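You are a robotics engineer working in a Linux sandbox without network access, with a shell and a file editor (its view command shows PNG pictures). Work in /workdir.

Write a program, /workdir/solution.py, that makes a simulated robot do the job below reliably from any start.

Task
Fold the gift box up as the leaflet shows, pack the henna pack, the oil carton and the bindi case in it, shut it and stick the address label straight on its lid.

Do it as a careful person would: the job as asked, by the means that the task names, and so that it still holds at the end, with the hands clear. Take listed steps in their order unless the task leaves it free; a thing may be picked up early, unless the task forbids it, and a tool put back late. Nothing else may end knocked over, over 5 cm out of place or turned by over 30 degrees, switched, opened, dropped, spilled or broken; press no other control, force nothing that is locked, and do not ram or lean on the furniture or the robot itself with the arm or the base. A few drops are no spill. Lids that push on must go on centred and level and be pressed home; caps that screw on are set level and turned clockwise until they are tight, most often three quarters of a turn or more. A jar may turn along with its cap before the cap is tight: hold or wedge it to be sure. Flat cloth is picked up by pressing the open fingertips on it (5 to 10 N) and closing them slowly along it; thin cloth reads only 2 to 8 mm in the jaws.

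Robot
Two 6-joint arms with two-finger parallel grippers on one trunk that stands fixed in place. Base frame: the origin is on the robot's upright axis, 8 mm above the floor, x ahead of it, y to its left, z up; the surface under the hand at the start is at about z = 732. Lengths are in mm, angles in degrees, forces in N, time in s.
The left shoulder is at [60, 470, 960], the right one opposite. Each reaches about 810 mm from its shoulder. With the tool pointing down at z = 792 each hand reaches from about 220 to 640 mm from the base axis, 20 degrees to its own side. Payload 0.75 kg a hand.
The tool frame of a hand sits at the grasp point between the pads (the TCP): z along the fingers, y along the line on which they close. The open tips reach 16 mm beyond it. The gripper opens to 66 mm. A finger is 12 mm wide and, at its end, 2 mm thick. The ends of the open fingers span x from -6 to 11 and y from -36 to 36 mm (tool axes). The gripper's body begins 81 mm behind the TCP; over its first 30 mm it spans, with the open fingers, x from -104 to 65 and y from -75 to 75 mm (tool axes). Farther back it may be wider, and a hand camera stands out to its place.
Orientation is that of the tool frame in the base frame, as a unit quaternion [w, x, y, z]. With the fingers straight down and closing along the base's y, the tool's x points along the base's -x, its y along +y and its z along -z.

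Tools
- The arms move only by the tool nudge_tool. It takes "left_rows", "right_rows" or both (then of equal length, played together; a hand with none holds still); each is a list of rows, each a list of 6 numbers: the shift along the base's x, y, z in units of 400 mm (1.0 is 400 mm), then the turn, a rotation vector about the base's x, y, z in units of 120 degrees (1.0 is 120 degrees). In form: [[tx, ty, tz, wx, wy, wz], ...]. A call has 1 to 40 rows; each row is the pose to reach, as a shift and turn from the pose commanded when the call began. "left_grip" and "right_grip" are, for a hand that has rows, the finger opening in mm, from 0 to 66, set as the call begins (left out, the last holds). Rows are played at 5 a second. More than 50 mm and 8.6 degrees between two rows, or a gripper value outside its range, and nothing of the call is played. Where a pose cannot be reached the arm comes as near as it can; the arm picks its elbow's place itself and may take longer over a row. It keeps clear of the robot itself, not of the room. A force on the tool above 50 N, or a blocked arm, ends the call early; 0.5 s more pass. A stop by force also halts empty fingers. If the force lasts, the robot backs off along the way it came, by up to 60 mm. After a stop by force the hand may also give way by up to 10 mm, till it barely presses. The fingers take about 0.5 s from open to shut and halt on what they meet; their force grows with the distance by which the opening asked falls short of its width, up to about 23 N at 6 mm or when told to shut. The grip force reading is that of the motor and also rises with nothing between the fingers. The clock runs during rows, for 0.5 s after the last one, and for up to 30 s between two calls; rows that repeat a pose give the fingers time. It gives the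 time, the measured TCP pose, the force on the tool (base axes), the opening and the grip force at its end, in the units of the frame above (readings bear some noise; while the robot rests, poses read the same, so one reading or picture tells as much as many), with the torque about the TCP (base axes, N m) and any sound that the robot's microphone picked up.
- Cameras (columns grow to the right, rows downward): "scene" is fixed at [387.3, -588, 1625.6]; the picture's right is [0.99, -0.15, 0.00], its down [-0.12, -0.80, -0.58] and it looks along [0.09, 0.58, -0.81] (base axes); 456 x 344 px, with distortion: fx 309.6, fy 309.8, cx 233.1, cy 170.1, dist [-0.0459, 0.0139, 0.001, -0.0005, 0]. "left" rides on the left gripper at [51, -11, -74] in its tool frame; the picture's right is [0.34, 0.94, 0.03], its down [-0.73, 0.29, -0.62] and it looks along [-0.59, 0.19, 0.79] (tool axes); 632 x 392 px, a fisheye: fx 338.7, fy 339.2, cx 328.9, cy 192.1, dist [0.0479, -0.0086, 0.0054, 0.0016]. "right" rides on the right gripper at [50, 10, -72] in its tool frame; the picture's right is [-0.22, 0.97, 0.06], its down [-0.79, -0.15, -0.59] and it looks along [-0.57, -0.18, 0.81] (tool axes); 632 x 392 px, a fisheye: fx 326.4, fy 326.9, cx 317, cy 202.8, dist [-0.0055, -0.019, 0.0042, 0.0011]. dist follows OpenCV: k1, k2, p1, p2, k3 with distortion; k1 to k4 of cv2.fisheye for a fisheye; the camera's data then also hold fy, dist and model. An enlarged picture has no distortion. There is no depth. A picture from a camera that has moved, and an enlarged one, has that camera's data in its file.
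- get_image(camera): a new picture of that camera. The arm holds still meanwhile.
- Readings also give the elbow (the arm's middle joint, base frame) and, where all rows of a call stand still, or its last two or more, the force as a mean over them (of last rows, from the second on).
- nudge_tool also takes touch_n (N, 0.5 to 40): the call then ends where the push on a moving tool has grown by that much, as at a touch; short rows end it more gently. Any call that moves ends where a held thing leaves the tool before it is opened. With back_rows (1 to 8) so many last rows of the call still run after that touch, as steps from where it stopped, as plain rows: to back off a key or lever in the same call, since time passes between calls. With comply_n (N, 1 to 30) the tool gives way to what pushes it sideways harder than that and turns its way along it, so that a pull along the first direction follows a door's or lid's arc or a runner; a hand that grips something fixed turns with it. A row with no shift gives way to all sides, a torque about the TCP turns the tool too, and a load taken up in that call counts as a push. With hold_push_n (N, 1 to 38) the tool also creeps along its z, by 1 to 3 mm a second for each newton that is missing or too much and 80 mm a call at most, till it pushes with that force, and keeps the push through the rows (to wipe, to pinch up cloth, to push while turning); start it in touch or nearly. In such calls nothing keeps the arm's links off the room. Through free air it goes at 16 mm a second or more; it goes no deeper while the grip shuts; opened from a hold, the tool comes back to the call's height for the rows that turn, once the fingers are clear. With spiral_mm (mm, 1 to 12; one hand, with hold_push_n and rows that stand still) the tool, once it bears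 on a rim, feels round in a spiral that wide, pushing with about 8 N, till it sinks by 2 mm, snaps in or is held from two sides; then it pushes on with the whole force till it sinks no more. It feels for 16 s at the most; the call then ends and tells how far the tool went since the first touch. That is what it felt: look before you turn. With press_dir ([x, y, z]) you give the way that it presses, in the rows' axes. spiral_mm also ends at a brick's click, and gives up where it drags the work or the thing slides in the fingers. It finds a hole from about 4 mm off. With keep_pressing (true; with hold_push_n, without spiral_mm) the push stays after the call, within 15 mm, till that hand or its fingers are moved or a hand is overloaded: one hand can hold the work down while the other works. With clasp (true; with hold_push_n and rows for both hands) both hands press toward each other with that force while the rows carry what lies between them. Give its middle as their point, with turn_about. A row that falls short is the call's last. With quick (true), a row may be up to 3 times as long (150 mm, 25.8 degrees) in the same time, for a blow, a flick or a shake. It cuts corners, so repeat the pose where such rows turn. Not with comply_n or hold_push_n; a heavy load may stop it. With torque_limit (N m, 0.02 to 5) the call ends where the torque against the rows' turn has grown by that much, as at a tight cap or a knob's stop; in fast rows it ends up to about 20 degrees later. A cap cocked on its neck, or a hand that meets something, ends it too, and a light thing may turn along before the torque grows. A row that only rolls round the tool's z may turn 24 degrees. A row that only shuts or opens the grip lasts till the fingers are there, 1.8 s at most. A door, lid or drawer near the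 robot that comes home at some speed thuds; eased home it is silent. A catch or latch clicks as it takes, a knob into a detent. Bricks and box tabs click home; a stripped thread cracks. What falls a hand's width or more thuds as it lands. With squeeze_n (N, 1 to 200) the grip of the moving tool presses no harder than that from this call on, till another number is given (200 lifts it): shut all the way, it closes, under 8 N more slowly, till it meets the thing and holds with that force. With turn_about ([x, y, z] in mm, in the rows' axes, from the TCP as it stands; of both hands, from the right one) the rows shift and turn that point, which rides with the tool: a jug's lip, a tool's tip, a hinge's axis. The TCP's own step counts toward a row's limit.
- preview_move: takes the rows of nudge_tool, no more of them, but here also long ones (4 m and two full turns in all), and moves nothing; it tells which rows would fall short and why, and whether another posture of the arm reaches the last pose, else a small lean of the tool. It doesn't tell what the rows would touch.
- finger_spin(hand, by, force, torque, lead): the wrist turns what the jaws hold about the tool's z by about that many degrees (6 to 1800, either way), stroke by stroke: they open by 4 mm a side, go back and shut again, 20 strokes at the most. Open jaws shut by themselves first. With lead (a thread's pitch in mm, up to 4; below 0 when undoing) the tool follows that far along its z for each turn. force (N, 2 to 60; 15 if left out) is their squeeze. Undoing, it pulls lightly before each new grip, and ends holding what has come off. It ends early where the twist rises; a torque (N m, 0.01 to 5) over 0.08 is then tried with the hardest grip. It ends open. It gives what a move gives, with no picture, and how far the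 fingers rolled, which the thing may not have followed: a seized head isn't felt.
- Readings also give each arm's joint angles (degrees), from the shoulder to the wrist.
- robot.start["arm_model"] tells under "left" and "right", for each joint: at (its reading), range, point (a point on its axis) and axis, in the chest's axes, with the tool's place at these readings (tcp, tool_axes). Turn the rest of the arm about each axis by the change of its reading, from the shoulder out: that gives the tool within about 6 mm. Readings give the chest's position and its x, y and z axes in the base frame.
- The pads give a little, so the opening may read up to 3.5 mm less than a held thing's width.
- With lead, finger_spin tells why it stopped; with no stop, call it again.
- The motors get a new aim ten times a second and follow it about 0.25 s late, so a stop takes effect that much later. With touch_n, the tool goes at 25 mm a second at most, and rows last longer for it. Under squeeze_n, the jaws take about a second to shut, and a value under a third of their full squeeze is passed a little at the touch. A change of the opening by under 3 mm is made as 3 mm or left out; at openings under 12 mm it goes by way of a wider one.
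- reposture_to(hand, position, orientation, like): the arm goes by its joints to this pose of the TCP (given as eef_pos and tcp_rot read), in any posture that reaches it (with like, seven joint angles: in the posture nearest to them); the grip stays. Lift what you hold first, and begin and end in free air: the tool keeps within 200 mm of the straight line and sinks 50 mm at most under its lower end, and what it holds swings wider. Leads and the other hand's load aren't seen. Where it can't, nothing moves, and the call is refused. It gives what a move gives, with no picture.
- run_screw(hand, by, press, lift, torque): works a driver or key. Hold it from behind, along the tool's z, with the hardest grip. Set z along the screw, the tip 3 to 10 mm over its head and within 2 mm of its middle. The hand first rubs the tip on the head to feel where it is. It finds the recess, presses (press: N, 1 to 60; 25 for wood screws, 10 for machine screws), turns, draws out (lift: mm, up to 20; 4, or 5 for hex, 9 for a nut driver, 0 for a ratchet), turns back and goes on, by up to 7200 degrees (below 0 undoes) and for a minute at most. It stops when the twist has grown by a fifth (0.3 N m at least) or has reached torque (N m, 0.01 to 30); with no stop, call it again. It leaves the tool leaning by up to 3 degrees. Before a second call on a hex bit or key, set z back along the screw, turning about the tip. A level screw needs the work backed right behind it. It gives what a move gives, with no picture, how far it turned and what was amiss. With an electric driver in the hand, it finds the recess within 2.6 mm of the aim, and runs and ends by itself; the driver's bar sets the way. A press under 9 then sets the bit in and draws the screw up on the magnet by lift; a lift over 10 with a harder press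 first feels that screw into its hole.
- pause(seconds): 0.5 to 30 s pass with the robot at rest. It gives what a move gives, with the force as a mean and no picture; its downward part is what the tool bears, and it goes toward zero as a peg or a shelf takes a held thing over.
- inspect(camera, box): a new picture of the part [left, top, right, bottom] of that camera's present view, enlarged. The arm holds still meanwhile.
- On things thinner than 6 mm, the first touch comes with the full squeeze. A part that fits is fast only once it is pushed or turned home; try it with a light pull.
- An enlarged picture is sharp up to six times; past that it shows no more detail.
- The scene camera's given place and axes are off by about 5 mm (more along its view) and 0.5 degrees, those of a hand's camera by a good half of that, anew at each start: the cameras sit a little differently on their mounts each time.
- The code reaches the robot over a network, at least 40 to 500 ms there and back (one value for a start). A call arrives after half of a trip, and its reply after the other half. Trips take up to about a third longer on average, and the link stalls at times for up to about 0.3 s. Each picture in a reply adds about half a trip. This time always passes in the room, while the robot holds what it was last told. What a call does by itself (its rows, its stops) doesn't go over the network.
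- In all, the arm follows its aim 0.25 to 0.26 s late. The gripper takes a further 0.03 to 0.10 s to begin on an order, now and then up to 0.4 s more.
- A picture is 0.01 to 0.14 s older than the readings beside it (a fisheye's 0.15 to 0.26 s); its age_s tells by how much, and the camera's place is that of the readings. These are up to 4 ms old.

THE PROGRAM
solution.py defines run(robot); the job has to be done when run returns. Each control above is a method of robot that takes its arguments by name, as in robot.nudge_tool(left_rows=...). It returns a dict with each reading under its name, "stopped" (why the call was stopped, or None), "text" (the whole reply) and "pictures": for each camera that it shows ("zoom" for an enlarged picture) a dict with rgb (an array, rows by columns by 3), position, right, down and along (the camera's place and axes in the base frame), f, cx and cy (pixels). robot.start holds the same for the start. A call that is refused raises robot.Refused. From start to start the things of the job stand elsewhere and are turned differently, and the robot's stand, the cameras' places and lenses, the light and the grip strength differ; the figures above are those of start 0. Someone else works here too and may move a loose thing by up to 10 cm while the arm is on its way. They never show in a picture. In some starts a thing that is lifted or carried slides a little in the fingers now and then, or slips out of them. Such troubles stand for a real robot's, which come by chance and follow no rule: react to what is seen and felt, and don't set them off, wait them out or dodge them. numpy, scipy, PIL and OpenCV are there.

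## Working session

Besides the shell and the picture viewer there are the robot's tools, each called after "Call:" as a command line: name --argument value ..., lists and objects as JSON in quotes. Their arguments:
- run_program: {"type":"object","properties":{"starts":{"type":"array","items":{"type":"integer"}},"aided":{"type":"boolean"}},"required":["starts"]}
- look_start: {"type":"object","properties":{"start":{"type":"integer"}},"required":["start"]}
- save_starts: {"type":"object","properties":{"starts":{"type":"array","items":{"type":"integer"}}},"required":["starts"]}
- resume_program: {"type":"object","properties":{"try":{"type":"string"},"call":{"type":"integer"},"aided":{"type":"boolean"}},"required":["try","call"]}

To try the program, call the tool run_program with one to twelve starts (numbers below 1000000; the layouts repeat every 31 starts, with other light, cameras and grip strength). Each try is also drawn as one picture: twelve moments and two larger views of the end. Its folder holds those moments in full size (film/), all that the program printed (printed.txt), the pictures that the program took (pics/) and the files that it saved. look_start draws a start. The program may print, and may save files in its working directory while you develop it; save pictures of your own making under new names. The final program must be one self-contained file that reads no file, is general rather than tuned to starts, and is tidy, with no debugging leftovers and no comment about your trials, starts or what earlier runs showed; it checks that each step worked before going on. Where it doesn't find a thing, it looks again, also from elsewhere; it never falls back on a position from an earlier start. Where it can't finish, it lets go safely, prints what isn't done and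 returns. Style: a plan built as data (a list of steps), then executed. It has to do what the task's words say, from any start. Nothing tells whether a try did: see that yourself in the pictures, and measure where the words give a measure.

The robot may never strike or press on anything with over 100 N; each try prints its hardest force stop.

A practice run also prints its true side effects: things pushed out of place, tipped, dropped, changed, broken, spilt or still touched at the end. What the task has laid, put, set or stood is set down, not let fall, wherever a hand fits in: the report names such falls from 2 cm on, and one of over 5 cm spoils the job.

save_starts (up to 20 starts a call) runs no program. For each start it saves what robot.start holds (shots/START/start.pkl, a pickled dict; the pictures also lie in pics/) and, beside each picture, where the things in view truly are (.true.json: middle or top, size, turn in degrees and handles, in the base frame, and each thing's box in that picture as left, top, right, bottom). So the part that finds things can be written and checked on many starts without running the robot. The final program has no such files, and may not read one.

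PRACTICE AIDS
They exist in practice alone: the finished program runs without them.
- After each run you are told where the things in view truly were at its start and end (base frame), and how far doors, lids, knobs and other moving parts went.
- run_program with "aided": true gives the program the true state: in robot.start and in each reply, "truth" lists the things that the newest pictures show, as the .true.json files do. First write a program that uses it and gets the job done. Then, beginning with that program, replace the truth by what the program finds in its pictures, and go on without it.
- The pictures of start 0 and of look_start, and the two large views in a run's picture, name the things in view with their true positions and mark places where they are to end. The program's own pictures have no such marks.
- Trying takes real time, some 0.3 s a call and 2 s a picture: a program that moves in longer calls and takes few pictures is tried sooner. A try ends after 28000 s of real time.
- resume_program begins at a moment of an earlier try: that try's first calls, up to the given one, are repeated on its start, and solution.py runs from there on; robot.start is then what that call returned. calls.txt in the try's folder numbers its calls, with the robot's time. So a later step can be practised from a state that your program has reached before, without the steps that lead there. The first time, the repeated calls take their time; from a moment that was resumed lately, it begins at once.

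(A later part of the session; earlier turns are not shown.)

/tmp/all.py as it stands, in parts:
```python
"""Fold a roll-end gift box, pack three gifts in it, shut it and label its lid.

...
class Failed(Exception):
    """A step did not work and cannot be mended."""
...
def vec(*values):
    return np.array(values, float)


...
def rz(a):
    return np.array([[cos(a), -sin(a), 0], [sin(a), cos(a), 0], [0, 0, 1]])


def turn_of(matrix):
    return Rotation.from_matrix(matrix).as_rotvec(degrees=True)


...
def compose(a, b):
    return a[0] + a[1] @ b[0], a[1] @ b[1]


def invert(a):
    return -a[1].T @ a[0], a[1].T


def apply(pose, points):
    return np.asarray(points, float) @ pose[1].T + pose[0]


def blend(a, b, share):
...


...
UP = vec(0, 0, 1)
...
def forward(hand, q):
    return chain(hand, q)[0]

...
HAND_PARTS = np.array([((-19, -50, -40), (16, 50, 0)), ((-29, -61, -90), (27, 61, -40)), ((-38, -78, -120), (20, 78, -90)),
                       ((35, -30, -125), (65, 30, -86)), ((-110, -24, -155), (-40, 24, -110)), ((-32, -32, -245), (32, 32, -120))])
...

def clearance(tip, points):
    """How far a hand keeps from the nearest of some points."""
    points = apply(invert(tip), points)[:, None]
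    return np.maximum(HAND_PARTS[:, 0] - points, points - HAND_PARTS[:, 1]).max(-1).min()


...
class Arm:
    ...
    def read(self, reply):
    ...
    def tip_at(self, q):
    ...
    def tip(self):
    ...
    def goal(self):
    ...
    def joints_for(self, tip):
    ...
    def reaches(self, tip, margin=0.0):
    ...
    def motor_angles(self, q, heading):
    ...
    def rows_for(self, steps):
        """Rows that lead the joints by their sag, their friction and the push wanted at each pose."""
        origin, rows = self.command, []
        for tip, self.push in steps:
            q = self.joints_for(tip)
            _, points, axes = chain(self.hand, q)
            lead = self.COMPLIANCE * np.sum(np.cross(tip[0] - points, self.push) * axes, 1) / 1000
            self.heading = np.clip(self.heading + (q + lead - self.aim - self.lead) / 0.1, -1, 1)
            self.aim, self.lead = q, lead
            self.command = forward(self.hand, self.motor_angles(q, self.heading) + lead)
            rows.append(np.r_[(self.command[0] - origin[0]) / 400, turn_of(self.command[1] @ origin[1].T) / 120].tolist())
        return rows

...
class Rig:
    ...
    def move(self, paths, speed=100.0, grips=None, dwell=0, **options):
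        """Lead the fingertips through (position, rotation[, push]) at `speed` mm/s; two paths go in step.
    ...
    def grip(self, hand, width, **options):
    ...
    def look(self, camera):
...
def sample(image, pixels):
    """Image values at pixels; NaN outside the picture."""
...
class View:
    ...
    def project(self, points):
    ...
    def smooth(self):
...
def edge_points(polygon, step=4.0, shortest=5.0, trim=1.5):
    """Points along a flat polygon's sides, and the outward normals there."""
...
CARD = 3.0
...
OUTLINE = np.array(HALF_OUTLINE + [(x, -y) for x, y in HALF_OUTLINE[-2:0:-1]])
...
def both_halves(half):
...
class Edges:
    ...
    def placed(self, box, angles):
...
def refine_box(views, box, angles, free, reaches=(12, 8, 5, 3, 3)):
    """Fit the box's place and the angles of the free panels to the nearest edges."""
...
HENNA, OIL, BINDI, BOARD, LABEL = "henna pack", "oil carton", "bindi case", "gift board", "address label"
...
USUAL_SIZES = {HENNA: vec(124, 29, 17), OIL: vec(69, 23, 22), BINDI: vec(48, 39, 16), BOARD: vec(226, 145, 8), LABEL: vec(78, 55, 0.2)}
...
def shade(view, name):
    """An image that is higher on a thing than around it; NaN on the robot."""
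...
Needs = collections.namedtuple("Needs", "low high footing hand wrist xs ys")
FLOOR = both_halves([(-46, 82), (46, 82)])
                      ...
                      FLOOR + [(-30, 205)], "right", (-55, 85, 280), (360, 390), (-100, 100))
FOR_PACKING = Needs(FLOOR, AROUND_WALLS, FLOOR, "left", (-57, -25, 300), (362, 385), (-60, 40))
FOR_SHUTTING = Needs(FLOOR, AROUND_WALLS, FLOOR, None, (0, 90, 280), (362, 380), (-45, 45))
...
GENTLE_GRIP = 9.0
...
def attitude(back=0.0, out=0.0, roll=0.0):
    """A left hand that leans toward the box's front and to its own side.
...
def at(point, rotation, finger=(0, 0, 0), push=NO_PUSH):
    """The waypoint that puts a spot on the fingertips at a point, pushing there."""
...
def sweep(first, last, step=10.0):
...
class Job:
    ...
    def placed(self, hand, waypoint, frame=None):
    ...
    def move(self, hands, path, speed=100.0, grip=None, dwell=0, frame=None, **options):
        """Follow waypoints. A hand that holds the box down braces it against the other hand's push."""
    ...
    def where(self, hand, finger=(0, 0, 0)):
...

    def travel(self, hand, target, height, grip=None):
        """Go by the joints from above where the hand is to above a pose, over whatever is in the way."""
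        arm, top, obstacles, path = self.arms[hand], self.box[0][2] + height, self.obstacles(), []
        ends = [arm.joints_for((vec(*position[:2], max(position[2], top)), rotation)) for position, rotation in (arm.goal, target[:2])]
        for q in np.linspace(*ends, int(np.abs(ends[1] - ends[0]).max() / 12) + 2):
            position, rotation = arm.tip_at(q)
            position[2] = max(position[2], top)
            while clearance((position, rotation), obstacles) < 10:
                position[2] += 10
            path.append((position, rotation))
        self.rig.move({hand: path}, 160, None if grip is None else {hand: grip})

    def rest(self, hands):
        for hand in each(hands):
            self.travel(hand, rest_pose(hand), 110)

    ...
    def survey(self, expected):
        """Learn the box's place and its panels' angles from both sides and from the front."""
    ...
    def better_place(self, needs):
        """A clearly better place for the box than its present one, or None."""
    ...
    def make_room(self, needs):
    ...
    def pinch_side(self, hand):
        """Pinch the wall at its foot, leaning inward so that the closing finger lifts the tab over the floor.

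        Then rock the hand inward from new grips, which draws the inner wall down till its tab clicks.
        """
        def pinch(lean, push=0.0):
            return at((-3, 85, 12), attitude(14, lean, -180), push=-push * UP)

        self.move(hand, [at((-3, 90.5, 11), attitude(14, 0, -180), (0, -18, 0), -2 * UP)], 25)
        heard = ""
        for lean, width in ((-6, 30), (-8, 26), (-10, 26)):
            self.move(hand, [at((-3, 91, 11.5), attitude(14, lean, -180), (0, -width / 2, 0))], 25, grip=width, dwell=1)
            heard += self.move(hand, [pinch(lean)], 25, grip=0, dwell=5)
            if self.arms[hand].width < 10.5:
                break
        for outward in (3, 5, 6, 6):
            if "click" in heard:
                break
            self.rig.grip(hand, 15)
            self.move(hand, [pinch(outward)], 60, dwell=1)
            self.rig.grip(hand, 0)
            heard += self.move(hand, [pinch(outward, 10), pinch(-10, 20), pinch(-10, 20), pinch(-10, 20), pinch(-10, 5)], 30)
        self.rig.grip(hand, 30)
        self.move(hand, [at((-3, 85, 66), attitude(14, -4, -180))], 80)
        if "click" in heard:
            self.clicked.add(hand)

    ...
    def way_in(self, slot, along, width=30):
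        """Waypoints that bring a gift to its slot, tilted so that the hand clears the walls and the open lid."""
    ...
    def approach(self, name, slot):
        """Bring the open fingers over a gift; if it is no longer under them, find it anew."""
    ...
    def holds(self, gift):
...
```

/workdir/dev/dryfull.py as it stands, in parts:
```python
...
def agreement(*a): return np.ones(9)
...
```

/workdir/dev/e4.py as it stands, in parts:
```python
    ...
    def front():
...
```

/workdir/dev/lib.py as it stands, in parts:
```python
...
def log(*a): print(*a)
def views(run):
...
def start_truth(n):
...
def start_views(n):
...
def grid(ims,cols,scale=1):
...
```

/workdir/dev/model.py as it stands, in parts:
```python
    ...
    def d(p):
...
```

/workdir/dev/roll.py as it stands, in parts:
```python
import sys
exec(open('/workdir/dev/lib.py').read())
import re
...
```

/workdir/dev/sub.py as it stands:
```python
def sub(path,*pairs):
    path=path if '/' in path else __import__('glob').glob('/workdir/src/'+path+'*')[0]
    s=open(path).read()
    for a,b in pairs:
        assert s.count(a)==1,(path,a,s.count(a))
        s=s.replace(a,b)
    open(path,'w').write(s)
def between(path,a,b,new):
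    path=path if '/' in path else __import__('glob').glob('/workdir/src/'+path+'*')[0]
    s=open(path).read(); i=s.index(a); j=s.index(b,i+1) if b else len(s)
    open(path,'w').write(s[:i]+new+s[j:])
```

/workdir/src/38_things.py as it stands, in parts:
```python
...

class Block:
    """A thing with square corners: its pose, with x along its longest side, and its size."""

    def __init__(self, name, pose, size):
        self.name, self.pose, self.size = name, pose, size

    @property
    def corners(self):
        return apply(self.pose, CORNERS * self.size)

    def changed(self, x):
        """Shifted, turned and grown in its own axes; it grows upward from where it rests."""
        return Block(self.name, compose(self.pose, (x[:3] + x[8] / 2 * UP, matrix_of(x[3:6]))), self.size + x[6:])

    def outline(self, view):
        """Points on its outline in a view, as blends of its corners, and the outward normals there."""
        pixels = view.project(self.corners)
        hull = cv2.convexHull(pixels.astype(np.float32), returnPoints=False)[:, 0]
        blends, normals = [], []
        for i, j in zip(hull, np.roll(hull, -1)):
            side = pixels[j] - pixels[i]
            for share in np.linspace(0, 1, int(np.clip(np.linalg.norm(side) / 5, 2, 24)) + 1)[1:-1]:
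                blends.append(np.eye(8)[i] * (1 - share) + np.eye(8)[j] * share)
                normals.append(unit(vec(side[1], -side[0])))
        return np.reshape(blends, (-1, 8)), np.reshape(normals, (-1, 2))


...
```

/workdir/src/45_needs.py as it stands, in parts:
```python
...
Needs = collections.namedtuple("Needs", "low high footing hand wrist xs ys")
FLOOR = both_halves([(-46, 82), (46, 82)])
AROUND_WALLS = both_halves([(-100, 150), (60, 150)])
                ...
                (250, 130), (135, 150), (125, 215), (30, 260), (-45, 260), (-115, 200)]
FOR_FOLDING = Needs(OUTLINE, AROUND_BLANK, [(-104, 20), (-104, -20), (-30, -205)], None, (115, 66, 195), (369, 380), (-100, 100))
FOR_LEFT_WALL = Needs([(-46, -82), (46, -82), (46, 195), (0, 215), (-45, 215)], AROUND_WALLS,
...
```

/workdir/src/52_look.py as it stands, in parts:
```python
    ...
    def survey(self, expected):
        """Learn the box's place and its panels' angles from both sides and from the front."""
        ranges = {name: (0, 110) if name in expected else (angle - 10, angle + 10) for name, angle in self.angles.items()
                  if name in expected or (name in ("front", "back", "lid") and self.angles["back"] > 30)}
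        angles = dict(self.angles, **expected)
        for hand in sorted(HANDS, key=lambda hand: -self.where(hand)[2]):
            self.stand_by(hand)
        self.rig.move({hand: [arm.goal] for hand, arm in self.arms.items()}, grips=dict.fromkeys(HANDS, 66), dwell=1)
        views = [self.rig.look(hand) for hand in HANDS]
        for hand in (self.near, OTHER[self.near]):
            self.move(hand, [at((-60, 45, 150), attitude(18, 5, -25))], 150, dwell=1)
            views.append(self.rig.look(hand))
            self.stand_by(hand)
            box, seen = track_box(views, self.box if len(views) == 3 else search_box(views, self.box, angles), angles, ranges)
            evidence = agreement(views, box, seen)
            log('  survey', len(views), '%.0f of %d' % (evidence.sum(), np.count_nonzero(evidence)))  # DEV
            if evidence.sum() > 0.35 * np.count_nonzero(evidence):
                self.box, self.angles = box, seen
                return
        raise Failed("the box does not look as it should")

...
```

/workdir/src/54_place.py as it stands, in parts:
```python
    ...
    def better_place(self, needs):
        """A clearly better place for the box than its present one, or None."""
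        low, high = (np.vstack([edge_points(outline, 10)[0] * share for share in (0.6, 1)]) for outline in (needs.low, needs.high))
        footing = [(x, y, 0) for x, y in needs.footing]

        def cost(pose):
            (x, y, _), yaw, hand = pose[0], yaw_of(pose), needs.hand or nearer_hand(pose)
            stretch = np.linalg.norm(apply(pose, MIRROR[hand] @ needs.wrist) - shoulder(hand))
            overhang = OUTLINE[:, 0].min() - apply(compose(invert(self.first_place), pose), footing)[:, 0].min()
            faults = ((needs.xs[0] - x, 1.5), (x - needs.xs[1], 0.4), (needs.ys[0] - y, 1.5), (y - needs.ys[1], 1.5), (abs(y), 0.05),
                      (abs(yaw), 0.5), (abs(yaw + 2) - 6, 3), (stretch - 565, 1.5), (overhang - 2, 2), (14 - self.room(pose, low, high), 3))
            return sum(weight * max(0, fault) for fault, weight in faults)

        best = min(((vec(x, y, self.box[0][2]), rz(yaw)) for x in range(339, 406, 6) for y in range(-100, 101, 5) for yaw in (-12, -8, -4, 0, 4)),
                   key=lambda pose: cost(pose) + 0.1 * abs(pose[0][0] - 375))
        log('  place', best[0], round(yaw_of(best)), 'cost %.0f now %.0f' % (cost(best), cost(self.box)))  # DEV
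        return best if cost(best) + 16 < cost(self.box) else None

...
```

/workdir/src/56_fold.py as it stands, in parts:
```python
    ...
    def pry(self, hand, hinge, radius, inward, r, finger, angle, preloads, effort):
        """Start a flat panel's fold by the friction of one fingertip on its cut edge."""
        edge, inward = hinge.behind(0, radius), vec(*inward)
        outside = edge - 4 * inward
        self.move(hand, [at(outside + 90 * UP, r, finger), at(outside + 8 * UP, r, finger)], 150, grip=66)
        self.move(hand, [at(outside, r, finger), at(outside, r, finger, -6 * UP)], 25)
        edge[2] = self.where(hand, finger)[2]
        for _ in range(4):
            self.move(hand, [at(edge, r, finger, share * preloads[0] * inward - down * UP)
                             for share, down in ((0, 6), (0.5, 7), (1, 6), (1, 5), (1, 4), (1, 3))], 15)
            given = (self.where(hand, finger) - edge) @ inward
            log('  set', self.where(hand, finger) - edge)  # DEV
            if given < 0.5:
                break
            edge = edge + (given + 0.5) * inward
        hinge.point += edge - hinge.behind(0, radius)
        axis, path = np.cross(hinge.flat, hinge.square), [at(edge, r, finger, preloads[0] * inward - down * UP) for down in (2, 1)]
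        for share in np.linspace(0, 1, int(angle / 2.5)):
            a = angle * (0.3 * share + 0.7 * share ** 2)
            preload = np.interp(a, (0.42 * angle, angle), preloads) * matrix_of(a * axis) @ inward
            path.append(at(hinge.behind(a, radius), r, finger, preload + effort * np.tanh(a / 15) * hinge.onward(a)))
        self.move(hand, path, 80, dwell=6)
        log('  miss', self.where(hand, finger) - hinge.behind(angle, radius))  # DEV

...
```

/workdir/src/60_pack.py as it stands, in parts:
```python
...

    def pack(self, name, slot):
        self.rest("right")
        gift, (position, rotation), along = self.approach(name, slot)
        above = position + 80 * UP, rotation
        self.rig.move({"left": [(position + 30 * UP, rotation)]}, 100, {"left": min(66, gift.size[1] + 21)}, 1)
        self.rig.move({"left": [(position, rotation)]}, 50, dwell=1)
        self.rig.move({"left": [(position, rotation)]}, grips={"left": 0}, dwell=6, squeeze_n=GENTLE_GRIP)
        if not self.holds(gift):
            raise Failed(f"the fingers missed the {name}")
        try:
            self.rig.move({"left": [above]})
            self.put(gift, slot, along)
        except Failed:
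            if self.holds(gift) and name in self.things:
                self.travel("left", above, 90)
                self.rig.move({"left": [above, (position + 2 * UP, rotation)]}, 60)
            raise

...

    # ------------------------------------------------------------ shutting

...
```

```bash
cd /workdir && cat > /tmp/a.py <<'E'
exec(open('/workdir/dev/lib.py').read())
ims=[]
def ortho(v,box,xs=(-260,-40),ys=(-260,260),k=1.6):
    X,Y=np.meshgrid(np.arange(xs[1],xs[0],-k),np.arange(ys[1],ys[0],-k),indexing='ij')
    P=apply(box,np.dstack([X,Y,0*X]).reshape(-1,3)); u=v.project(P).astype(np.float32).reshape(*X.shape,2)
    im=cv2.remap(v.rgb,np.nan_to_num(u[...,0],nan=-1),np.nan_to_num(u[...,1],nan=-1),cv2.INTER_LINEAR)
    for x in (-104,-154,-204): im[int((xs[1]-x)/k),::4]=(0,255,255)
    return im
for n in (0,1,2,4,6,9,13,16,17):
    T=start_truth(n); b=T['gift box']; box=(vec(*b['centre'])-1.5*UP,rz(b['yaw']+90))
    im=ortho(start_views(n)['scene'],box); cv2.putText(im,str(n),(3,15),0,.5,(255,255,255)); ims.append(im)
grid(ims,3)
E
python3 /tmp/a.py
```

```text
(no output)
```

View /workdir/pics/m.png

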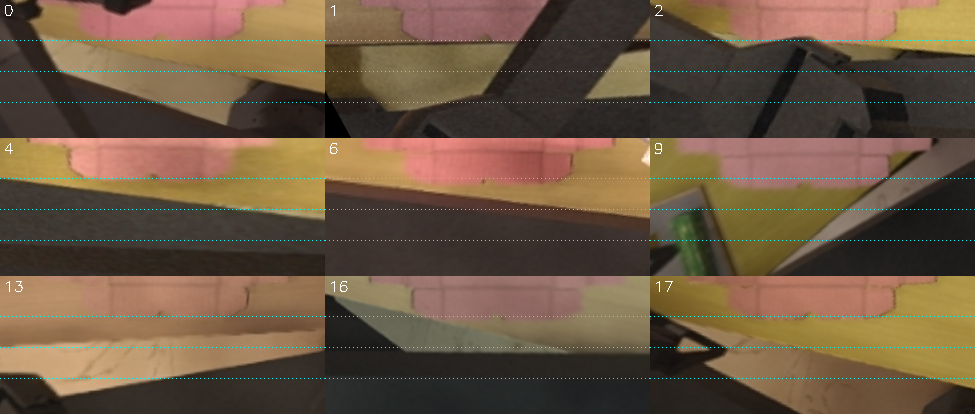

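```bash
cd /workdir && python3 - <<'E'
exec(open('/workdir/dev/sub.py').read())
sub('56',("""        outside = edge - 4 * inward
        self.move(hand, [at(outside + 90 * UP, r, finger), at(outside + 8 * UP, r, finger)], 150, grip=66)
        self.move(hand, [at(outside, r, finger), at(outside, r, finger, -6 * UP)], 25)
        edge[2] = self.where(hand, finger)[2]
""","""        for gap, height in ((4, 90), (1, 12)):
            outside = edge - gap * inward
            self.move(hand, [at(outside + z * UP, r, finger) for z in (height, 8)], 150, grip=66)
            self.move(hand, [at(outside, r, finger), at(outside, r, finger, -6 * UP)], 25)
            if self.where(hand, finger)[2] > edge[2] - 4.5:
                break
        else:
            raise Failed("the fingertip found no table beside the card")
        edge[2] = self.where(hand, finger)[2]
"""))
sub('54',("""        footing = [(x, y, 0) for x, y in needs.footing]
""","""        footing = [(x, y, 0) for x, y in needs.footing]
        inland = np.array([rz(slant)[:, 0] for slant in sweep(-TABLE_SLANT, TABLE_SLANT, 1)]).T
        table_edges = (apply(self.first_place, edge_points(OUTLINE, 5)[0]) @ inland).min(0)
"""),("""OUTLINE[:, 0].min() - apply(compose(invert(self.first_place), pose), footing)[:, 0].min()""","(table_edges - apply(pose, footing) @ inland).max()"),
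("(overhang - 2, 2)","(overhang - 3, 2.5)"))
sub('45',("[(-104, 20), (-104, -20), (-30, -205)]","[(-113, 29), (-113, -29), (-30, -205)]"),
("FLOOR = both","TABLE_SLANT = 14  # the most by which the table's edge, which the blank clears at first, is taken to run askew\nFLOOR = both"))
E
for n in 2 9 13 17 16; do echo "== $n"; ./V 079_start$n 17 19 130 | grep -E "^  (packed|hover|found)|^CHECK|Failed|Refused" | head -7; done; ./V 079_start16 20 20 200 | head -14 | cut -c1-170
```

```text
== 2
  found henna pack err [-2.1  1.  -0.7] 0.3 [-6.2 -1.8 -1.5]
  hover [-0.48 -0.84  0.  ] 0.7
  packed henna pack 0.20244716351501668
  packed henna pack 0.07675194660734148
  packed henna pack 0.11345939933259178
CHECK FAILED pack the henna pack
  found henna pack err [-5.  -1.8  5. ] 1.3 [ -0.8 -22.3  -0.1]
== 9
  found henna pack err [ 3.1 -0.6 -0. ] 0.5 [-6.7 -4.9 -0.1]
  hover [-3.47  1.39  0.  ] 0.4861111111111111
  packed henna pack 0.13793103448275862
  packed henna pack 0.07341490545050056
  packed henna pack 0.05672969966629589
CHECK FAILED pack the henna pack
  found henna pack err [-1.9  1.2  5. ] 0.6 [ -5.6 -21.5  -0. ]
== 13
  found henna pack err [3.  2.3 1. ] 0.1 [-2.3 -4.1 -0.1]
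  hover [-2.82  1.82 -0.  ] 0.6027397260273972
  packed henna pack 0.0578420467185762
  packed henna pack 0.07007786429365961
  packed henna pack 0.004449388209121246
CHECK FAILED pack the henna pack
<run_path>.Failed: the henna pack is nowhere to be seen
== 17
  found henna pack err [ 0.9  0.5 -1. ] 0.0 [-1.5  0.4 -0.1]
  hover [ 0.19  0.04 -0.  ] 0.6794871794871795
  packed henna pack 0.2447163515016685
  packed henna pack 0.035595105672969966
  packed henna pack 0.10344827586206896
CHECK FAILED pack the henna pack
  found henna pack err [-1.  -2.3  5. ] 0.4 [-11.6 -14.9  -0. ]
== 16
  found henna pack err [ 0.5 -0.2  0. ] -0.1 [-3.4 -1.   0.1]
  hover [ 0.14 -1.    0.  ] 0.6
  packed henna pack 0.06229143492769744
  packed henna pack 0.05116796440489433
  packed henna pack 0.5050055617352613
  found oil carton err [ 0.3  0.2 -0.6] 0.1 [-2.2 -2.2 -1.2]
  hover [-0.55 -0.2  -0.  ] 0.6956521739130435
#### 20 make room to shut the lid
  seen [361. -11.] -3.8 err [ 23.5 141.5] -54.3 Lt 90/82 Li 90/97 Rt 90/85 Ri 90/94
TROUBLE Traceback (most recent call last):
<run_path>.Failed: the box does not look as it should
#483 L [-15 176 129] e[-1.3 0.6 -1.1] F[1 -1 -2] w66 | box[336,-153,746] y50 lid=4 Lw=-4 
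#484 L [-15 176 130] e[-1 0.6 -1.1] F[1 1 -3] w66 |  
#485 L [-22 190 168] e[0.6 -0.7 2.1] F[-0 -0 -3] w66 |  
#486 R [-14 -176 130] e[0.7 0.4 3.5] F[1 1 -3] w66 |  
#487 R [-14 -176 131] e[0.9 0.8 2.6] F[1 1 -2] w66 |  
#488 R [-21 -190 169] e[-0.6 0.5 2.1] F[1 1 -3] w66 |  
  place [375.   -15.   744.96] 0 cost 1 now 4
== checkpoint s21 call 488 t 967 cpu 43 box[336, -153, 746] y50 t0 F=91 B=90? lid=4 Lfe=89? Lbe=89? Lo=90? Lt=82 Li=97? Lw=-4 Rfe=89 Rbe=89? Ro=90 Rt=85 Ri=94
```

```bash
cd /workdir && ./V 079_start16 16 19 200 | grep -E "box\[|^####|seen|packed" | cut -c1-130 | head -24; cat > /tmp/a.py <<'E'
exec(open('/workdir/dev/lib.py').read())
ims=[]
for n in (2,9,13,17):
    V=[v for v in views('079_start%d'%n) if v.d['cam']=='left' and HENNA in v.d['truth'] and abs(v.d['truth'][HENNA]['centre'][1])<60][:2]
    for v in V:
        u=v.project(apply(v.d['box'],(10,0,20))).astype(int); x0,y0=np.clip(u[0]-130,0,372),np.clip(u[1]-110,0,172)
        ims.append(v.rgb[y0:y0+220,x0:x0+260]); s=np.clip(np.nan_to_num(shade(v,HENNA))*850,0,255).astype(np.uint8); ims.append(np.dstack([s]*3)[y0:y0+220,x0:x0+260])
grid(ims,4,.85)
E
python3 /tmp/a.py
```

```text
#### 16 make room to pack
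  seen [366. -82.] 0.6 err [-0.8 -0.3] -0.5 Lw 0/-6 Lt 90/82 Li 90/97
#350 R [-3 -85 31] e[0.3 -0.2 0.6] F[2 -0 4] w8 | box[366,-83,746] Rfe=90 Rbe=90 Ri=95 
#351 R [-12 -12 31] e[-0.6 -0.2 0.8] F[-2 -4 2] w8 | box[362,-11,746] y-4 Rfe=89 Rbe=89 
#352 R [-4 -85 32] e[-0.3 -0.4 -0.3] F[1 2 8] w8 | box[361,-12,746] Rfe=90 Rbe=90 
  seen [361. -11.] -3.8 err [-1.  -0.3] -0.5 Lw 0/-6 Lt 90/82 Li 90/97 Rt 90/85 Ri 90/94
== checkpoint s17 call 363 t 731 cpu 34 box[361, -12, 746] y-4 t0 F=91? B=90? lid=3? Lfe=90 Lbe=89? Lo=90 Lt=82 Li=97 Lw=-6 Rfe=89
#### 17 pack the henna pack
#388 L [-30 185 100] e[-1.2 -1.1 -0.6] F[3 -4 -3] w29 | box[319,-17,746] y23 lid=4 Lw=-5 
#389 L [13 0 50] e[1.3 -15.3 30.4] F[-6 6 20] w29 | box[323,-144,748] y38 t1 B=91 lid=7 Lfe=89 
#390 L [29 0 19] e[4.4 -30.4 62.3] F[-9 11 35] w29 | box[339,-159,750] y35 t3 lid=8 flap=-3 
#392 L [13 0 50] e[8.6 -8.9 28.3] F[5 -5 10] w36 | box[347,-148,752] y44 t4 lid=6 flap=-5 Lfe=89 
#393 L [-30 185 100] e[1.4 -0.2 1.6] F[4 -4 -2] w37 | box[347,-140,746] y52 t0 flap=-1 Lw=-3 
  packed henna pack 0.06229143492769744
  packed henna pack 0.05116796440489433
  packed henna pack 0.5050055617352613
== checkpoint s18 call 402 t 806 cpu 36 box[347, -140, 746] y52 t0 F=91? B=91 lid=6 flap=-1 Lfe=89 Lbe=89 Lo=90 Lt=82 Li=97 Lw=-3 
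#### 18 pack the oil carton
#429 L [-9 -34 49] e[2.4 -6.9 20 ] F[-4 7 16] w24 | box[350,-159,746] y57 Lbe=90 
#430 L [-2 -34 14] e[9.4 -22 52.5] F[-9 12 27] w24 | box[357,-170,746] y58 lid=4 flap=-3 
#432 L [-9 -34 49] e[6 -5.7 20.3] F[5 -8 6] w35 | box[351,-163,748] t2 B=90 lid=7 Lbe=89 Lw=-3 
#433 L [-30 185 100] e[1.6 -0.5 0.8] F[3 -5 -1] w35 | box[347,-160,746] t0 lid=5 
  packed oil carton 0.630119722747322
== checkpoint s19 call 436 t 872 cpu 37 box[347, -160, 746] y58 t0 F=91? B=90 lid=5 Lfe=89 Lbe=89 Lo=90 Lt=82 Li=97 Lw=-3 Rfe=89? 
```

View /workdir/pics/m.png

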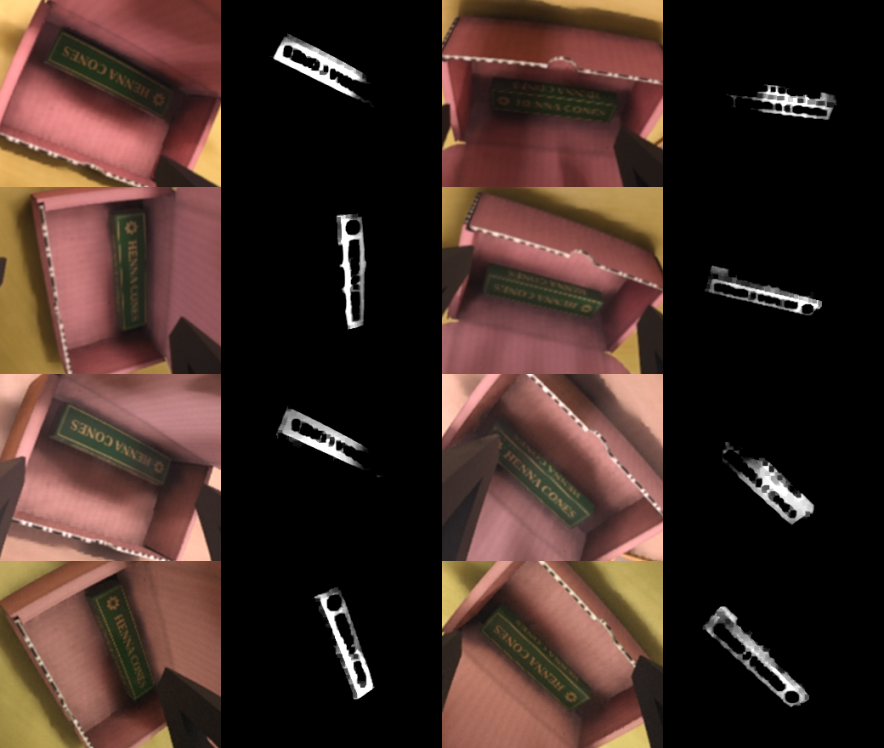

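```bash
cd /workdir && grep -E "^  File|Refused|Failed:" runs/079_start2/log.txt | tail -12 | sed 's/.*line//' | tr '\n' ';' | cut -c1-500; echo; grep -B1 -A0 "^Traceback" runs/079_start2/log.txt | tail -3 | cut -c1-200; ./V 079_start17 12 12 150 | grep -B3 -A9 "^TROUBLE" | cut -c1-130;  grep -E "^  File" runs/079_start17/log.txt | head -5 | sed 's/.*line//' | tr '\n' ';'; grep -n "def rest_pose" -A4 src/40_calibrate.py; grep -n "def viewpoint" -A6 src/40_calibrate.py
```

```text
 1948, in _f; 1080, in find; 1052, in look_round; 1004, in travel; 318, in move; 1847, in play; 331, in play; 1831, in f; 68, in call; 54, in _answer;    raise Refused(got["refused"]);Refused: row 1 steps farther than a row can; nothing moved;

#513 L [-6 14 119] e[55.1 -8.6 -15.3] F[3 1 28] w66 |  ['stops so far: 1, the hardest at 50 N']
Traceback (most recent call last):
#299 R [-3 -85 12] e[0.1 1 -0.1] F[7 10 -0] w15 | Rfe=89 Rbe=89 Ro=89 Rt=72 Ri=102 
#300 R [-3 -85 12] e[-0.5 1 -0.9] F[6 8 -3] w15 | B=91 
#301 R [-3 -85 12] e[-0.4 -0.6 -0.6] F[5 7 -1] w8 | Lfe=96 Lbe=95 Rfe=90 Rbe=90 Ro=90 Ri=109 
TROUBLE Traceback (most recent call last):
<run_path>.Failed: the right hand cannot reach along its path
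#302 L [3 57 57] e[2.2 -2.2 1.7] F[1 -1 -2] w41 | box[411,92,745] t1 Lfe=92 Lbe=92 Ri=108 
#303 L [3 58 57] e[1.1 -3.2 3 ] F[1 -1 -2] w60 | B=90 Lw=-7 Rt=73 
#304 L [3 97 69] e[-0.6 -0.2 0.5] F[2 -1 -5] w60 | box[411,93,748] t2 Lfe=80 Lbe=84 Lw=-1 Rt=75 Ri=106 
#305 R [-3 -86 15] e[0.4 -1 -2.4] F[4 8 -0] w8 | box[411,92,748] Ri=105 
#306 R [-4 -86 16] e[-0.7 -1.7 -2.7] F[2 5 -2] w28 | box[410,89,744] t0 Rt=76 Ri=103 
#307 R [-14 -88 55] e[0.4 -0.6 -0.6] F[6 7 -3] w28 |  
  seen [409.  96.] 4.7 err [-0.5  0.7] 0.1 Lfe 95/80 Lbe 95/84 Rfe 100/90 Rw 0/-11 Ro 91/90 Rt 72/76 Ri 79/103
CHECK FAILED roll in the right side wall
 1735, in carry_out; 1337, in roll_right_side; 1424, in pinch_side; 961, in move; 313, in move;31:def rest_pose(hand):
32-    return vec(330, 380 * SIDE[hand], 1000), rz(-20 * SIDE[hand]) @ DOWN
33-
34-
35-def survey_blank(rig, hand, blank):
12:def viewpoint(rig, hand, target, rotation, distance):
13-    """The fingertip pose from which the hand's camera sees a point, clear of the fingers."""
14-    position, axes = rig.mounts[hand]
15-    ray = unit(axes @ vec(0, -0.2, 1))
16-    return target - rotation @ (position + distance * ray), rotation
17-
18-
```

```bash
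cd /workdir && python3 - <<'E'
exec(open('/workdir/dev/sub.py').read())
sub('20',('''def clearance(tip, points):
    """How far a hand keeps from the nearest of some points."""
    points = apply(invert(tip), points)[:, None]
    return np.maximum(HAND_PARTS[:, 0] - points, points - HAND_PARTS[:, 1]).max(-1).min()
''','''def clearance(tip, points, load=0.0):
    """How far a hand, with a load of that length across its fingertips, keeps from the nearest of some points."""
    parts = np.concatenate([HAND_PARTS, [((-load / 2 - 5, -25, -30), (load / 2 + 5, 25, 20))]]) if load else HAND_PARTS
    points = apply(invert(tip), points)[:, None]
    return np.maximum(parts[:, 0] - points, points - parts[:, 1]).max(-1).min()
'''),("""            self.command = forward(self.hand, self.motor_angles(q, self.heading) + lead)
""","""            wanted = forward(self.hand, self.motor_angles(q, self.heading) + lead)
            stride = np.linalg.norm(wanted[0] - self.command[0]) / 48, np.linalg.norm(turn_of(wanted[1] @ self.command[1].T)) / 8.3
            self.command = blend(self.command, wanted, 1 / max(1, *stride))
"""))
between('50',"    def travel(","    def rest(",'''    def travel(self, hand, target, height, grip=None, load=0.0):
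        """Go by the joints from above where the hand is to above a pose, over whatever is in the way."""
        arm, top, obstacles = self.arms[hand], self.box[0][2] + height, self.obstacles()
        ends = [arm.joints_for((vec(*position[:2], max(position[2], top)), rotation)) for position, rotation in (arm.goal, target[:2])]
        path = [arm.tip_at(q) for q in np.linspace(*ends, int(np.abs(ends[1] - ends[0]).max() / 5) + 2)]
        for position, rotation in path:
            position[2] = max(position[2], top)
            while clearance((position, rotation), obstacles, load) < 10:
                position[2] += 10
        for (position, rotation), z in zip(path, ndi.maximum_filter1d([position[2] for position, _ in path], 3)):
            if arm.reaches((vec(*position[:2], z), rotation), 1):
                position[2] = z
        self.rig.move({hand: path}, 160, None if grip is None else {hand: grip})

''')
sub('45',("FOR_PACKING = Needs(FLOOR,","FOR_PACKING = Needs(both_halves([(-50, 100), (58, 115)]),"))
sub('56',('''        def pinch(lean, push=0.0):
            return at((-3, 85, 12), attitude(14, lean, -180), push=-push * UP)

''','''        def pinch(lean, push=0.0):
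            return at((-3, 85, 12), attitude(14, lean, -180), push=-push * UP)

        inward = next((lean for lean in range(-10, -3) if self.arms[hand].reaches(self.placed(hand, pinch(lean))[:2], 1)), -3)
'''),("""((-6, 30), (-8, 26), (-10, 26))""","""((max(-6, inward), 30), (max(-8, inward), 26), (inward, 26))"""),
("""[pinch(outward, 10), pinch(-10, 20), pinch(-10, 20), pinch(-10, 20), pinch(-10, 5)]""","""[pinch(outward, 10)] + [pinch(inward, push) for push in (20, 20, 20, 5)]"""))
E
cat > /tmp/a.py <<'E'
exec(open('/workdir/dev/lib.py').read())
import os
ims=[]
for run in ('072','073','074'):
  V=[v for v in views(run) if BINDI in v.d['truth'] and abs(v.d['truth'][BINDI]['centre'][1])<100 and v.d['tips'][v.d['cam']][0][2]-v.d['box'][0][2]>120 and abs(abs(apply(invert(v.d['box']),v.d['tips'][v.d['cam']][0])[0]+37)-22)<5]
  print(run,[(v.d['call'],v.d['cam']) for v in V])
  if len(V)>=3 and not ims:
    for v in V[:3]:
        u=v.project(apply(v.d['box'],(0,0,20))).astype(int); x0,y0=np.clip(u[0]-150,0,332),np.clip(u[1]-110,0,172)
        ims.append(v.rgb[y0:y0+220,x0:x0+300])
        L=np.log(v.smooth()+12); 
        for nm,p in (('henna',(38,0,20)),('oil',(-4,-34,25)),('bindi',(-12,45,19)),('floor',(-35,-30,3))):
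            q=v.project(apply(v.d['box'],p)).astype(int); c=L[max(0,q[1]-2):q[1]+3,q[0]-2:q[0]+3].reshape(-1,3); c=np.median(c,0); print('   ',nm,np.exp(c)-12,c[[0,2]]-c[1])
grid(ims,3,1.1)
E
python3 /tmp/a.py 2>&1 | cut -c1-160
```

```text
072 [(532, 'left'), (533, 'right'), (535, 'right'), (556, 'left'), (557, 'right'), (559, 'right'), (573, 'left'), (574, 'right'), (576, 'left'), (579, 'right'),
    henna [54.29 54.61 37.96] [-0.   -0.29]
    oil [152.76 119.07  39.21] [ 0.23 -0.94]
    bindi [178.22 128.19 119.18] [ 0.31 -0.07]
    floor [154.77 108.37 101.16] [ 0.33 -0.06]
    henna [41.56 50.51 32.87] [-0.15 -0.33]
    oil [149.08 111.98  21.77] [ 0.26 -1.3 ]
    bindi [168.16  32.5   47.47] [1.4  0.29]
    floor [177.59 118.18 103.  ] [ 0.38 -0.12]
    henna [31.94 42.21 25.59] [-0.21 -0.37]
    oil [169.14 139.54  53.94] [ 0.18 -0.83]
    bindi [161.61  55.81  65.35] [0.94 0.13]
    floor [126.22  79.17  71.19] [ 0.42 -0.09]
073 [(560, 'left'), (561, 'right'), (563, 'right'), (577, 'left'), (578, 'right'), (580, 'right'), (596, 'left'), (597, 'right'), (599, 'left'), (602, 'right')]
074 []
```

View /workdir/pics/m.png

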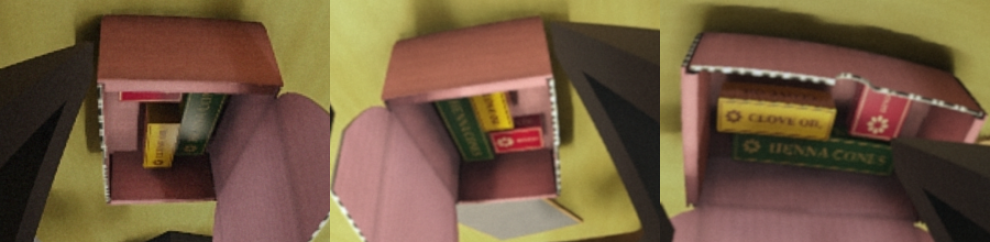

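```bash
cd /workdir && cat > /tmp/a.py <<'E'
exec(open('/workdir/dev/lib.py').read())
import re
def areas(V,box):
    out=[]
    for name in (HENNA,OIL,BINDI):
        size=USUAL_SIZES[name]; floor = apply(box, list(itertools.product(range(-46, 47, 2), range(-76, 77, 2), (CARD + size[2],)))); a=[]
        for v in V:
            red,green,blue=(sample(np.log(v.smooth()[...,i]+12),v.project(floor)) for i in range(3)); r,b=red-green,blue-green
            m={HENNA:(r<0.15)&(b<-0.2)&(b>-0.75),OIL:(r>0.05)&(r<0.6)&(b<-0.75),BINDI:(r>0.85)&(red>4.6)}[name]&(sample(v.fingers*1.0,v.project(floor))<.5)
            a.append(4*m.sum()/size[0]/size[1])
        out.append('%s %s'%(name[0],np.array(a)))
    return ' '.join(out)
V=[v for v in views('072') if 531<v.d['call']<536]; print('full',areas(V,V[0].d['box']))
for n in (2,9,13,16,17):
    c=int(re.search(r'checkpoint s17 call (\d+)',open('runs/079_start%d/log.txt'%n).read()).group(1)); W=views('079_start%d'%n)
    V=[v for v in W if v.d['call']<=c][-3:]; print(n,'empty',areas(V,V[0].d['box']))
    if n!=16:
        V=[v for v in W if v.d['cam']=='left' and HENNA in v.d['truth'] and abs(v.d['truth'][HENNA]['centre'][1])<60][:3]; print(n,'henna',areas(V,V[0].d['box']))
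E
python3 /tmp/a.py 2>&1 | cut -c1-160
```

```text
full h [0.62 0.82 0.98] o [0.71 0.72 0.8 ] b [0.11 0.46 0.13]
2 empty h [0. 0. 0.] o [0. 0. 0.] b [0. 0. 0.]
2 henna h [0.65 0.96 0.8 ] o [0. 0. 0.] b [0. 0. 0.]
9 empty h [0. 0. 0.] o [0. 0. 0.] b [0. 0. 0.]
9 henna h [0.86 1.12 0.76] o [0. 0. 0.] b [0. 0. 0.]
13 empty h [0. 0. 0.] o [0. 0. 0.] b [0. 0. 0.]
13 henna h [0.54 0.63 0.64] o [0. 0. 0.] b [0. 0. 0.]
16 empty h [0. 0. 0.] o [0. 0. 0.] b [0. 0. 0.]
17 empty h [0. 0. 0.] o [0. 0. 0.] b [0. 0. 0.]
17 henna h [0.98 1.04 1.09] o [0. 0. 0.] b [0. 0. 0.]
```

```bash
cd /workdir && sed -i 's/(r>0.85)/(r>0.72)/' /tmp/a.py && python3 /tmp/a.py | sed 's/.* b /b /' | tr '\n' ' ' && python3 - <<'E'
exec(open('/workdir/dev/sub.py').read())
between('60',"    def pack(self","    # ------------------------------------------------------------ shutting",'''    def watch_box(self):
        """Set the right hand's camera on the box; gives a test of whether the box is still where it was."""
        self.move("right", [at((-15, 270, 150), attitude(10, 28, -90))], 150, grip=66, dwell=1)
        views = [self.rig.look("right")]
        state = refine_box(views, self.box, self.angles, [])
        before = agreement(views, *state)

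        def unmoved():
            now = agreement([self.rig.look("right")], *state)
            log('  watch %.0f -> %.0f of %d' % (before.sum(), now.sum(), np.count_nonzero(before)))  # DEV
            return now[before > 0].sum() >= 0

        return unmoved

    def pack(self, name, slot):
        if self.better_place(FOR_PACKING):
            self.make_room(FOR_PACKING)
        box_unmoved = self.watch_box()
        gift, (position, rotation), along = self.approach(name, slot)
        above = position + 80 * UP, rotation
        self.rig.move({"left": [(position + 30 * UP, rotation)]}, 100, {"left": min(66, gift.size[1] + 21)}, 1)
        self.rig.move({"left": [(position, rotation)]}, 50, dwell=1)
        self.rig.move({"left": [(position, rotation)]}, grips={"left": 0}, dwell=6, squeeze_n=GENTLE_GRIP)
        if not self.holds(gift):
            raise Failed(f"the fingers missed the {name}")
        try:
            self.rig.move({"left": [above]})
            self.put(gift, slot, along, box_unmoved)
        except Failed:
            if self.holds(gift) and name in self.things:
                self.travel("left", above, 90, load=gift.size[0])
                self.rig.move({"left": [above, (position + 2 * UP, rotation)]}, 60)
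            raise

    def put(self, gift, slot, along, box_unmoved):
        arm = self.arms["left"]
        width = arm.width + 1
        way = self.way_in(slot, along, width)
        self.travel("left", self.placed("left", way[0]), 90, load=gift.size[0])
        if not box_unmoved():
            raise Failed("the box has moved")
        for path, speed in ((way[:4], 100), (way[4:], 40)):
            self.move("left", path, speed, dwell=1)
            if not self.holds(gift):
                raise Failed(f"the {gift.name} slipped out of the fingers")
            if np.linalg.norm(arm.tip[0] - arm.goal[0]) > 12:
                self.move("left", way[3::-1], 60)
                raise Failed(f"something is in the {gift.name}'s way")
        self.rig.grip("left", np.hypot(width, gift.size[2]) + 2.5, squeeze_n=200)
        del self.things[gift.name]
        self.move("left", way[3:4], 40)
        self.move("left", way[2::-1], 140)

    def packed(self, name):
        """Whether a gift's colour shows in the box."""
        views, size = self.survey({}), USUAL_SIZES[name]
        inside = apply(self.box, list(itertools.product(range(-46, 47, 2), range(-76, 77, 2), (CARD + size[2],))))
        areas = [4 * np.nansum(sample(tinted(view, name), view.project(inside))) for view in views]
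        log('  packed', name, vec(*areas) / size[0] / size[1])  # DEV
        return max(areas) > 0.12 * size[0] * size[1]

''')
sub('38',('''class Block:''','''def tinted(view, name):
    """An image that is 1 where a gift's colour shows against pink card, even in shade."""
    red, green, blue = np.moveaxis(np.log(view.smooth() + 12), -1, 0)
    r, b = red - green, blue - green
    found = {HENNA: (r < 0.15) & (b < -0.2) & (b > -0.75), OIL: (r > 0.05) & (r < 0.6) & (b < -0.75), BINDI: (r > 0.75) & (red > 4.6)}
    return (found[name] & ~view.fingers).astype(np.float32)


class Block:'''))
sub('52',("""                self.box, self.angles = box, seen
                return
""","""                self.box, self.angles = box, seen
                return views
"""),("from both sides and from the front.","from both sides and from the front; gives the pictures."))
E
python3 dev/dryfull.py "list(range(20))" 2>&1 | grep -v "shut_lid . card.*rail\|fold_ears.*wing\|raise_side.*lid\|drag_box.*cam" | awk 'NF' | cut -c1-140 | head -70
```

```text
b [0.13 0.67 0.25] b [1.33 0.   0.  ] b [0.   0.   0.01] b [0. 0. 0.] b [0. 0. 0.] b [0. 0. 0.] b [0. 0. 0.] b [0.   0.15 0.35] b [0. 0. 0.] b [0. 0. 0.] == 0 ['[375.  40.] 0', '[375.  40.] 0', '[375.  40.] 0']
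17 pack(name, slot), lambda: job.packed(name), 4)
                                            ~~~~~~~~^^^^^^^^^^^^
  File "/tmp/all.py", line 1516, in pack
    box_unmoved = self.watch_box()
  File "/tmp/all.py", line 1503, in watch_box
    state = refine_box(views, self.box, self.angles, [])
  File "/tmp/all.py", line 663, in refine_box
    edges = Edges(view, *state(x))
  File "/tmp/all.py", line 606, in __init__
    eyes = np.array([apply(invert(pose), view.pose[0]) for pose in poses])
                                         ^^^^^^^^^
AttributeError: 'NoneType' object has no attribute 'pose'
1 incomplete== 2 ['[369. -50.] -8', '[375. -60.] 0', '[375.   0.] 0']
17 pack(name, slot), lambda: job.packed(name), 4)
                                            ~~~~~~~~^^^^^^^^^^^^
  File "/tmp/all.py", line 1516, in pack
    box_unmoved = self.watch_box()
  File "/tmp/all.py", line 1503, in watch_box
    state = refine_box(views, self.box, self.angles, [])
  File "/tmp/all.py", line 663, in refine_box
    edges = Edges(view, *state(x))
  File "/tmp/all.py", line 606, in __init__
    eyes = np.array([apply(invert(pose), view.pose[0]) for pose in poses])
                                         ^^^^^^^^^
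AttributeError: 'NoneType' object has no attribute 'pose'
3 incomplete== 4 ['[381. -90.] -8', '[ 357. -100.] 4', '[363. -10.] -4']
17 pack(name, slot), lambda: job.packed(name), 4)
                                            ~~~~~~~~^^^^^^^^^^^^
  File "/tmp/all.py", line 1516, in pack
    box_unmoved = self.watch_box()
  File "/tmp/all.py", line 1503, in watch_box
    state = refine_box(views, self.box, self.angles, [])
  File "/tmp/all.py", line 663, in refine_box
    edges = Edges(view, *state(x))
  File "/tmp/all.py", line 606, in __init__
    eyes = np.array([apply(invert(pose), view.pose[0]) for pose in poses])
                                         ^^^^^^^^^
AttributeError: 'NoneType' object has no attribute 'pose'
5 incomplete== 6 ['[375. -20.] -8', '[375. -30.] 0', '[375.   0.] 0']
17 pack(name, slot), lambda: job.packed(name), 4)
                                            ~~~~~~~~^^^^^^^^^^^^
  File "/tmp/all.py", line 1516, in pack
    box_unmoved = self.watch_box()
  File "/tmp/all.py", line 1503, in watch_box
    state = refine_box(views, self.box, self.angles, [])
  File "/tmp/all.py", line 663, in refine_box
    edges = Edges(view, *state(x))
  File "/tmp/all.py", line 606, in __init__
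    eyes = np.array([apply(invert(pose), view.pose[0]) for pose in poses])
                                         ^^^^^^^^^
AttributeError: 'NoneType' object has no attribute 'pose'
7 incomplete== 8 ['[369.  20.] 4', '[369.  20.] 4', '[369.  20.] 4']
17 pack(name, slot), lambda: job.packed(name), 4)
                                            ~~~~~~~~^^^^^^^^^^^^
  File "/tmp/all.py", line 1516, in pack
    box_unmoved = self.watch_box()
  File "/tmp/all.py", line 1503, in watch_box
    state = refine_box(views, self.box, self.angles, [])
  File "/tmp/all.py", line 663, in refine_box
    edges = Edges(view, *state(x))
  File "/tmp/all.py", line 606, in __init__
    eyes = np.array([apply(invert(pose), view.pose[0]) for pose in poses])
                                         ^^^^^^^^^
AttributeError: 'NoneType' object has no attribute 'pose'
== 9 ['[375.  45.] 0', '[375.   0.] 0', '[375.   0.] 0']
17 pack(name, slot), lambda: job.packed(name), 4)
                                            ~~~~~~~~^^^^^^^^^^^^
  File "/tmp/all.py", line 1516, in pack
    box_unmoved = self.watch_box()
```

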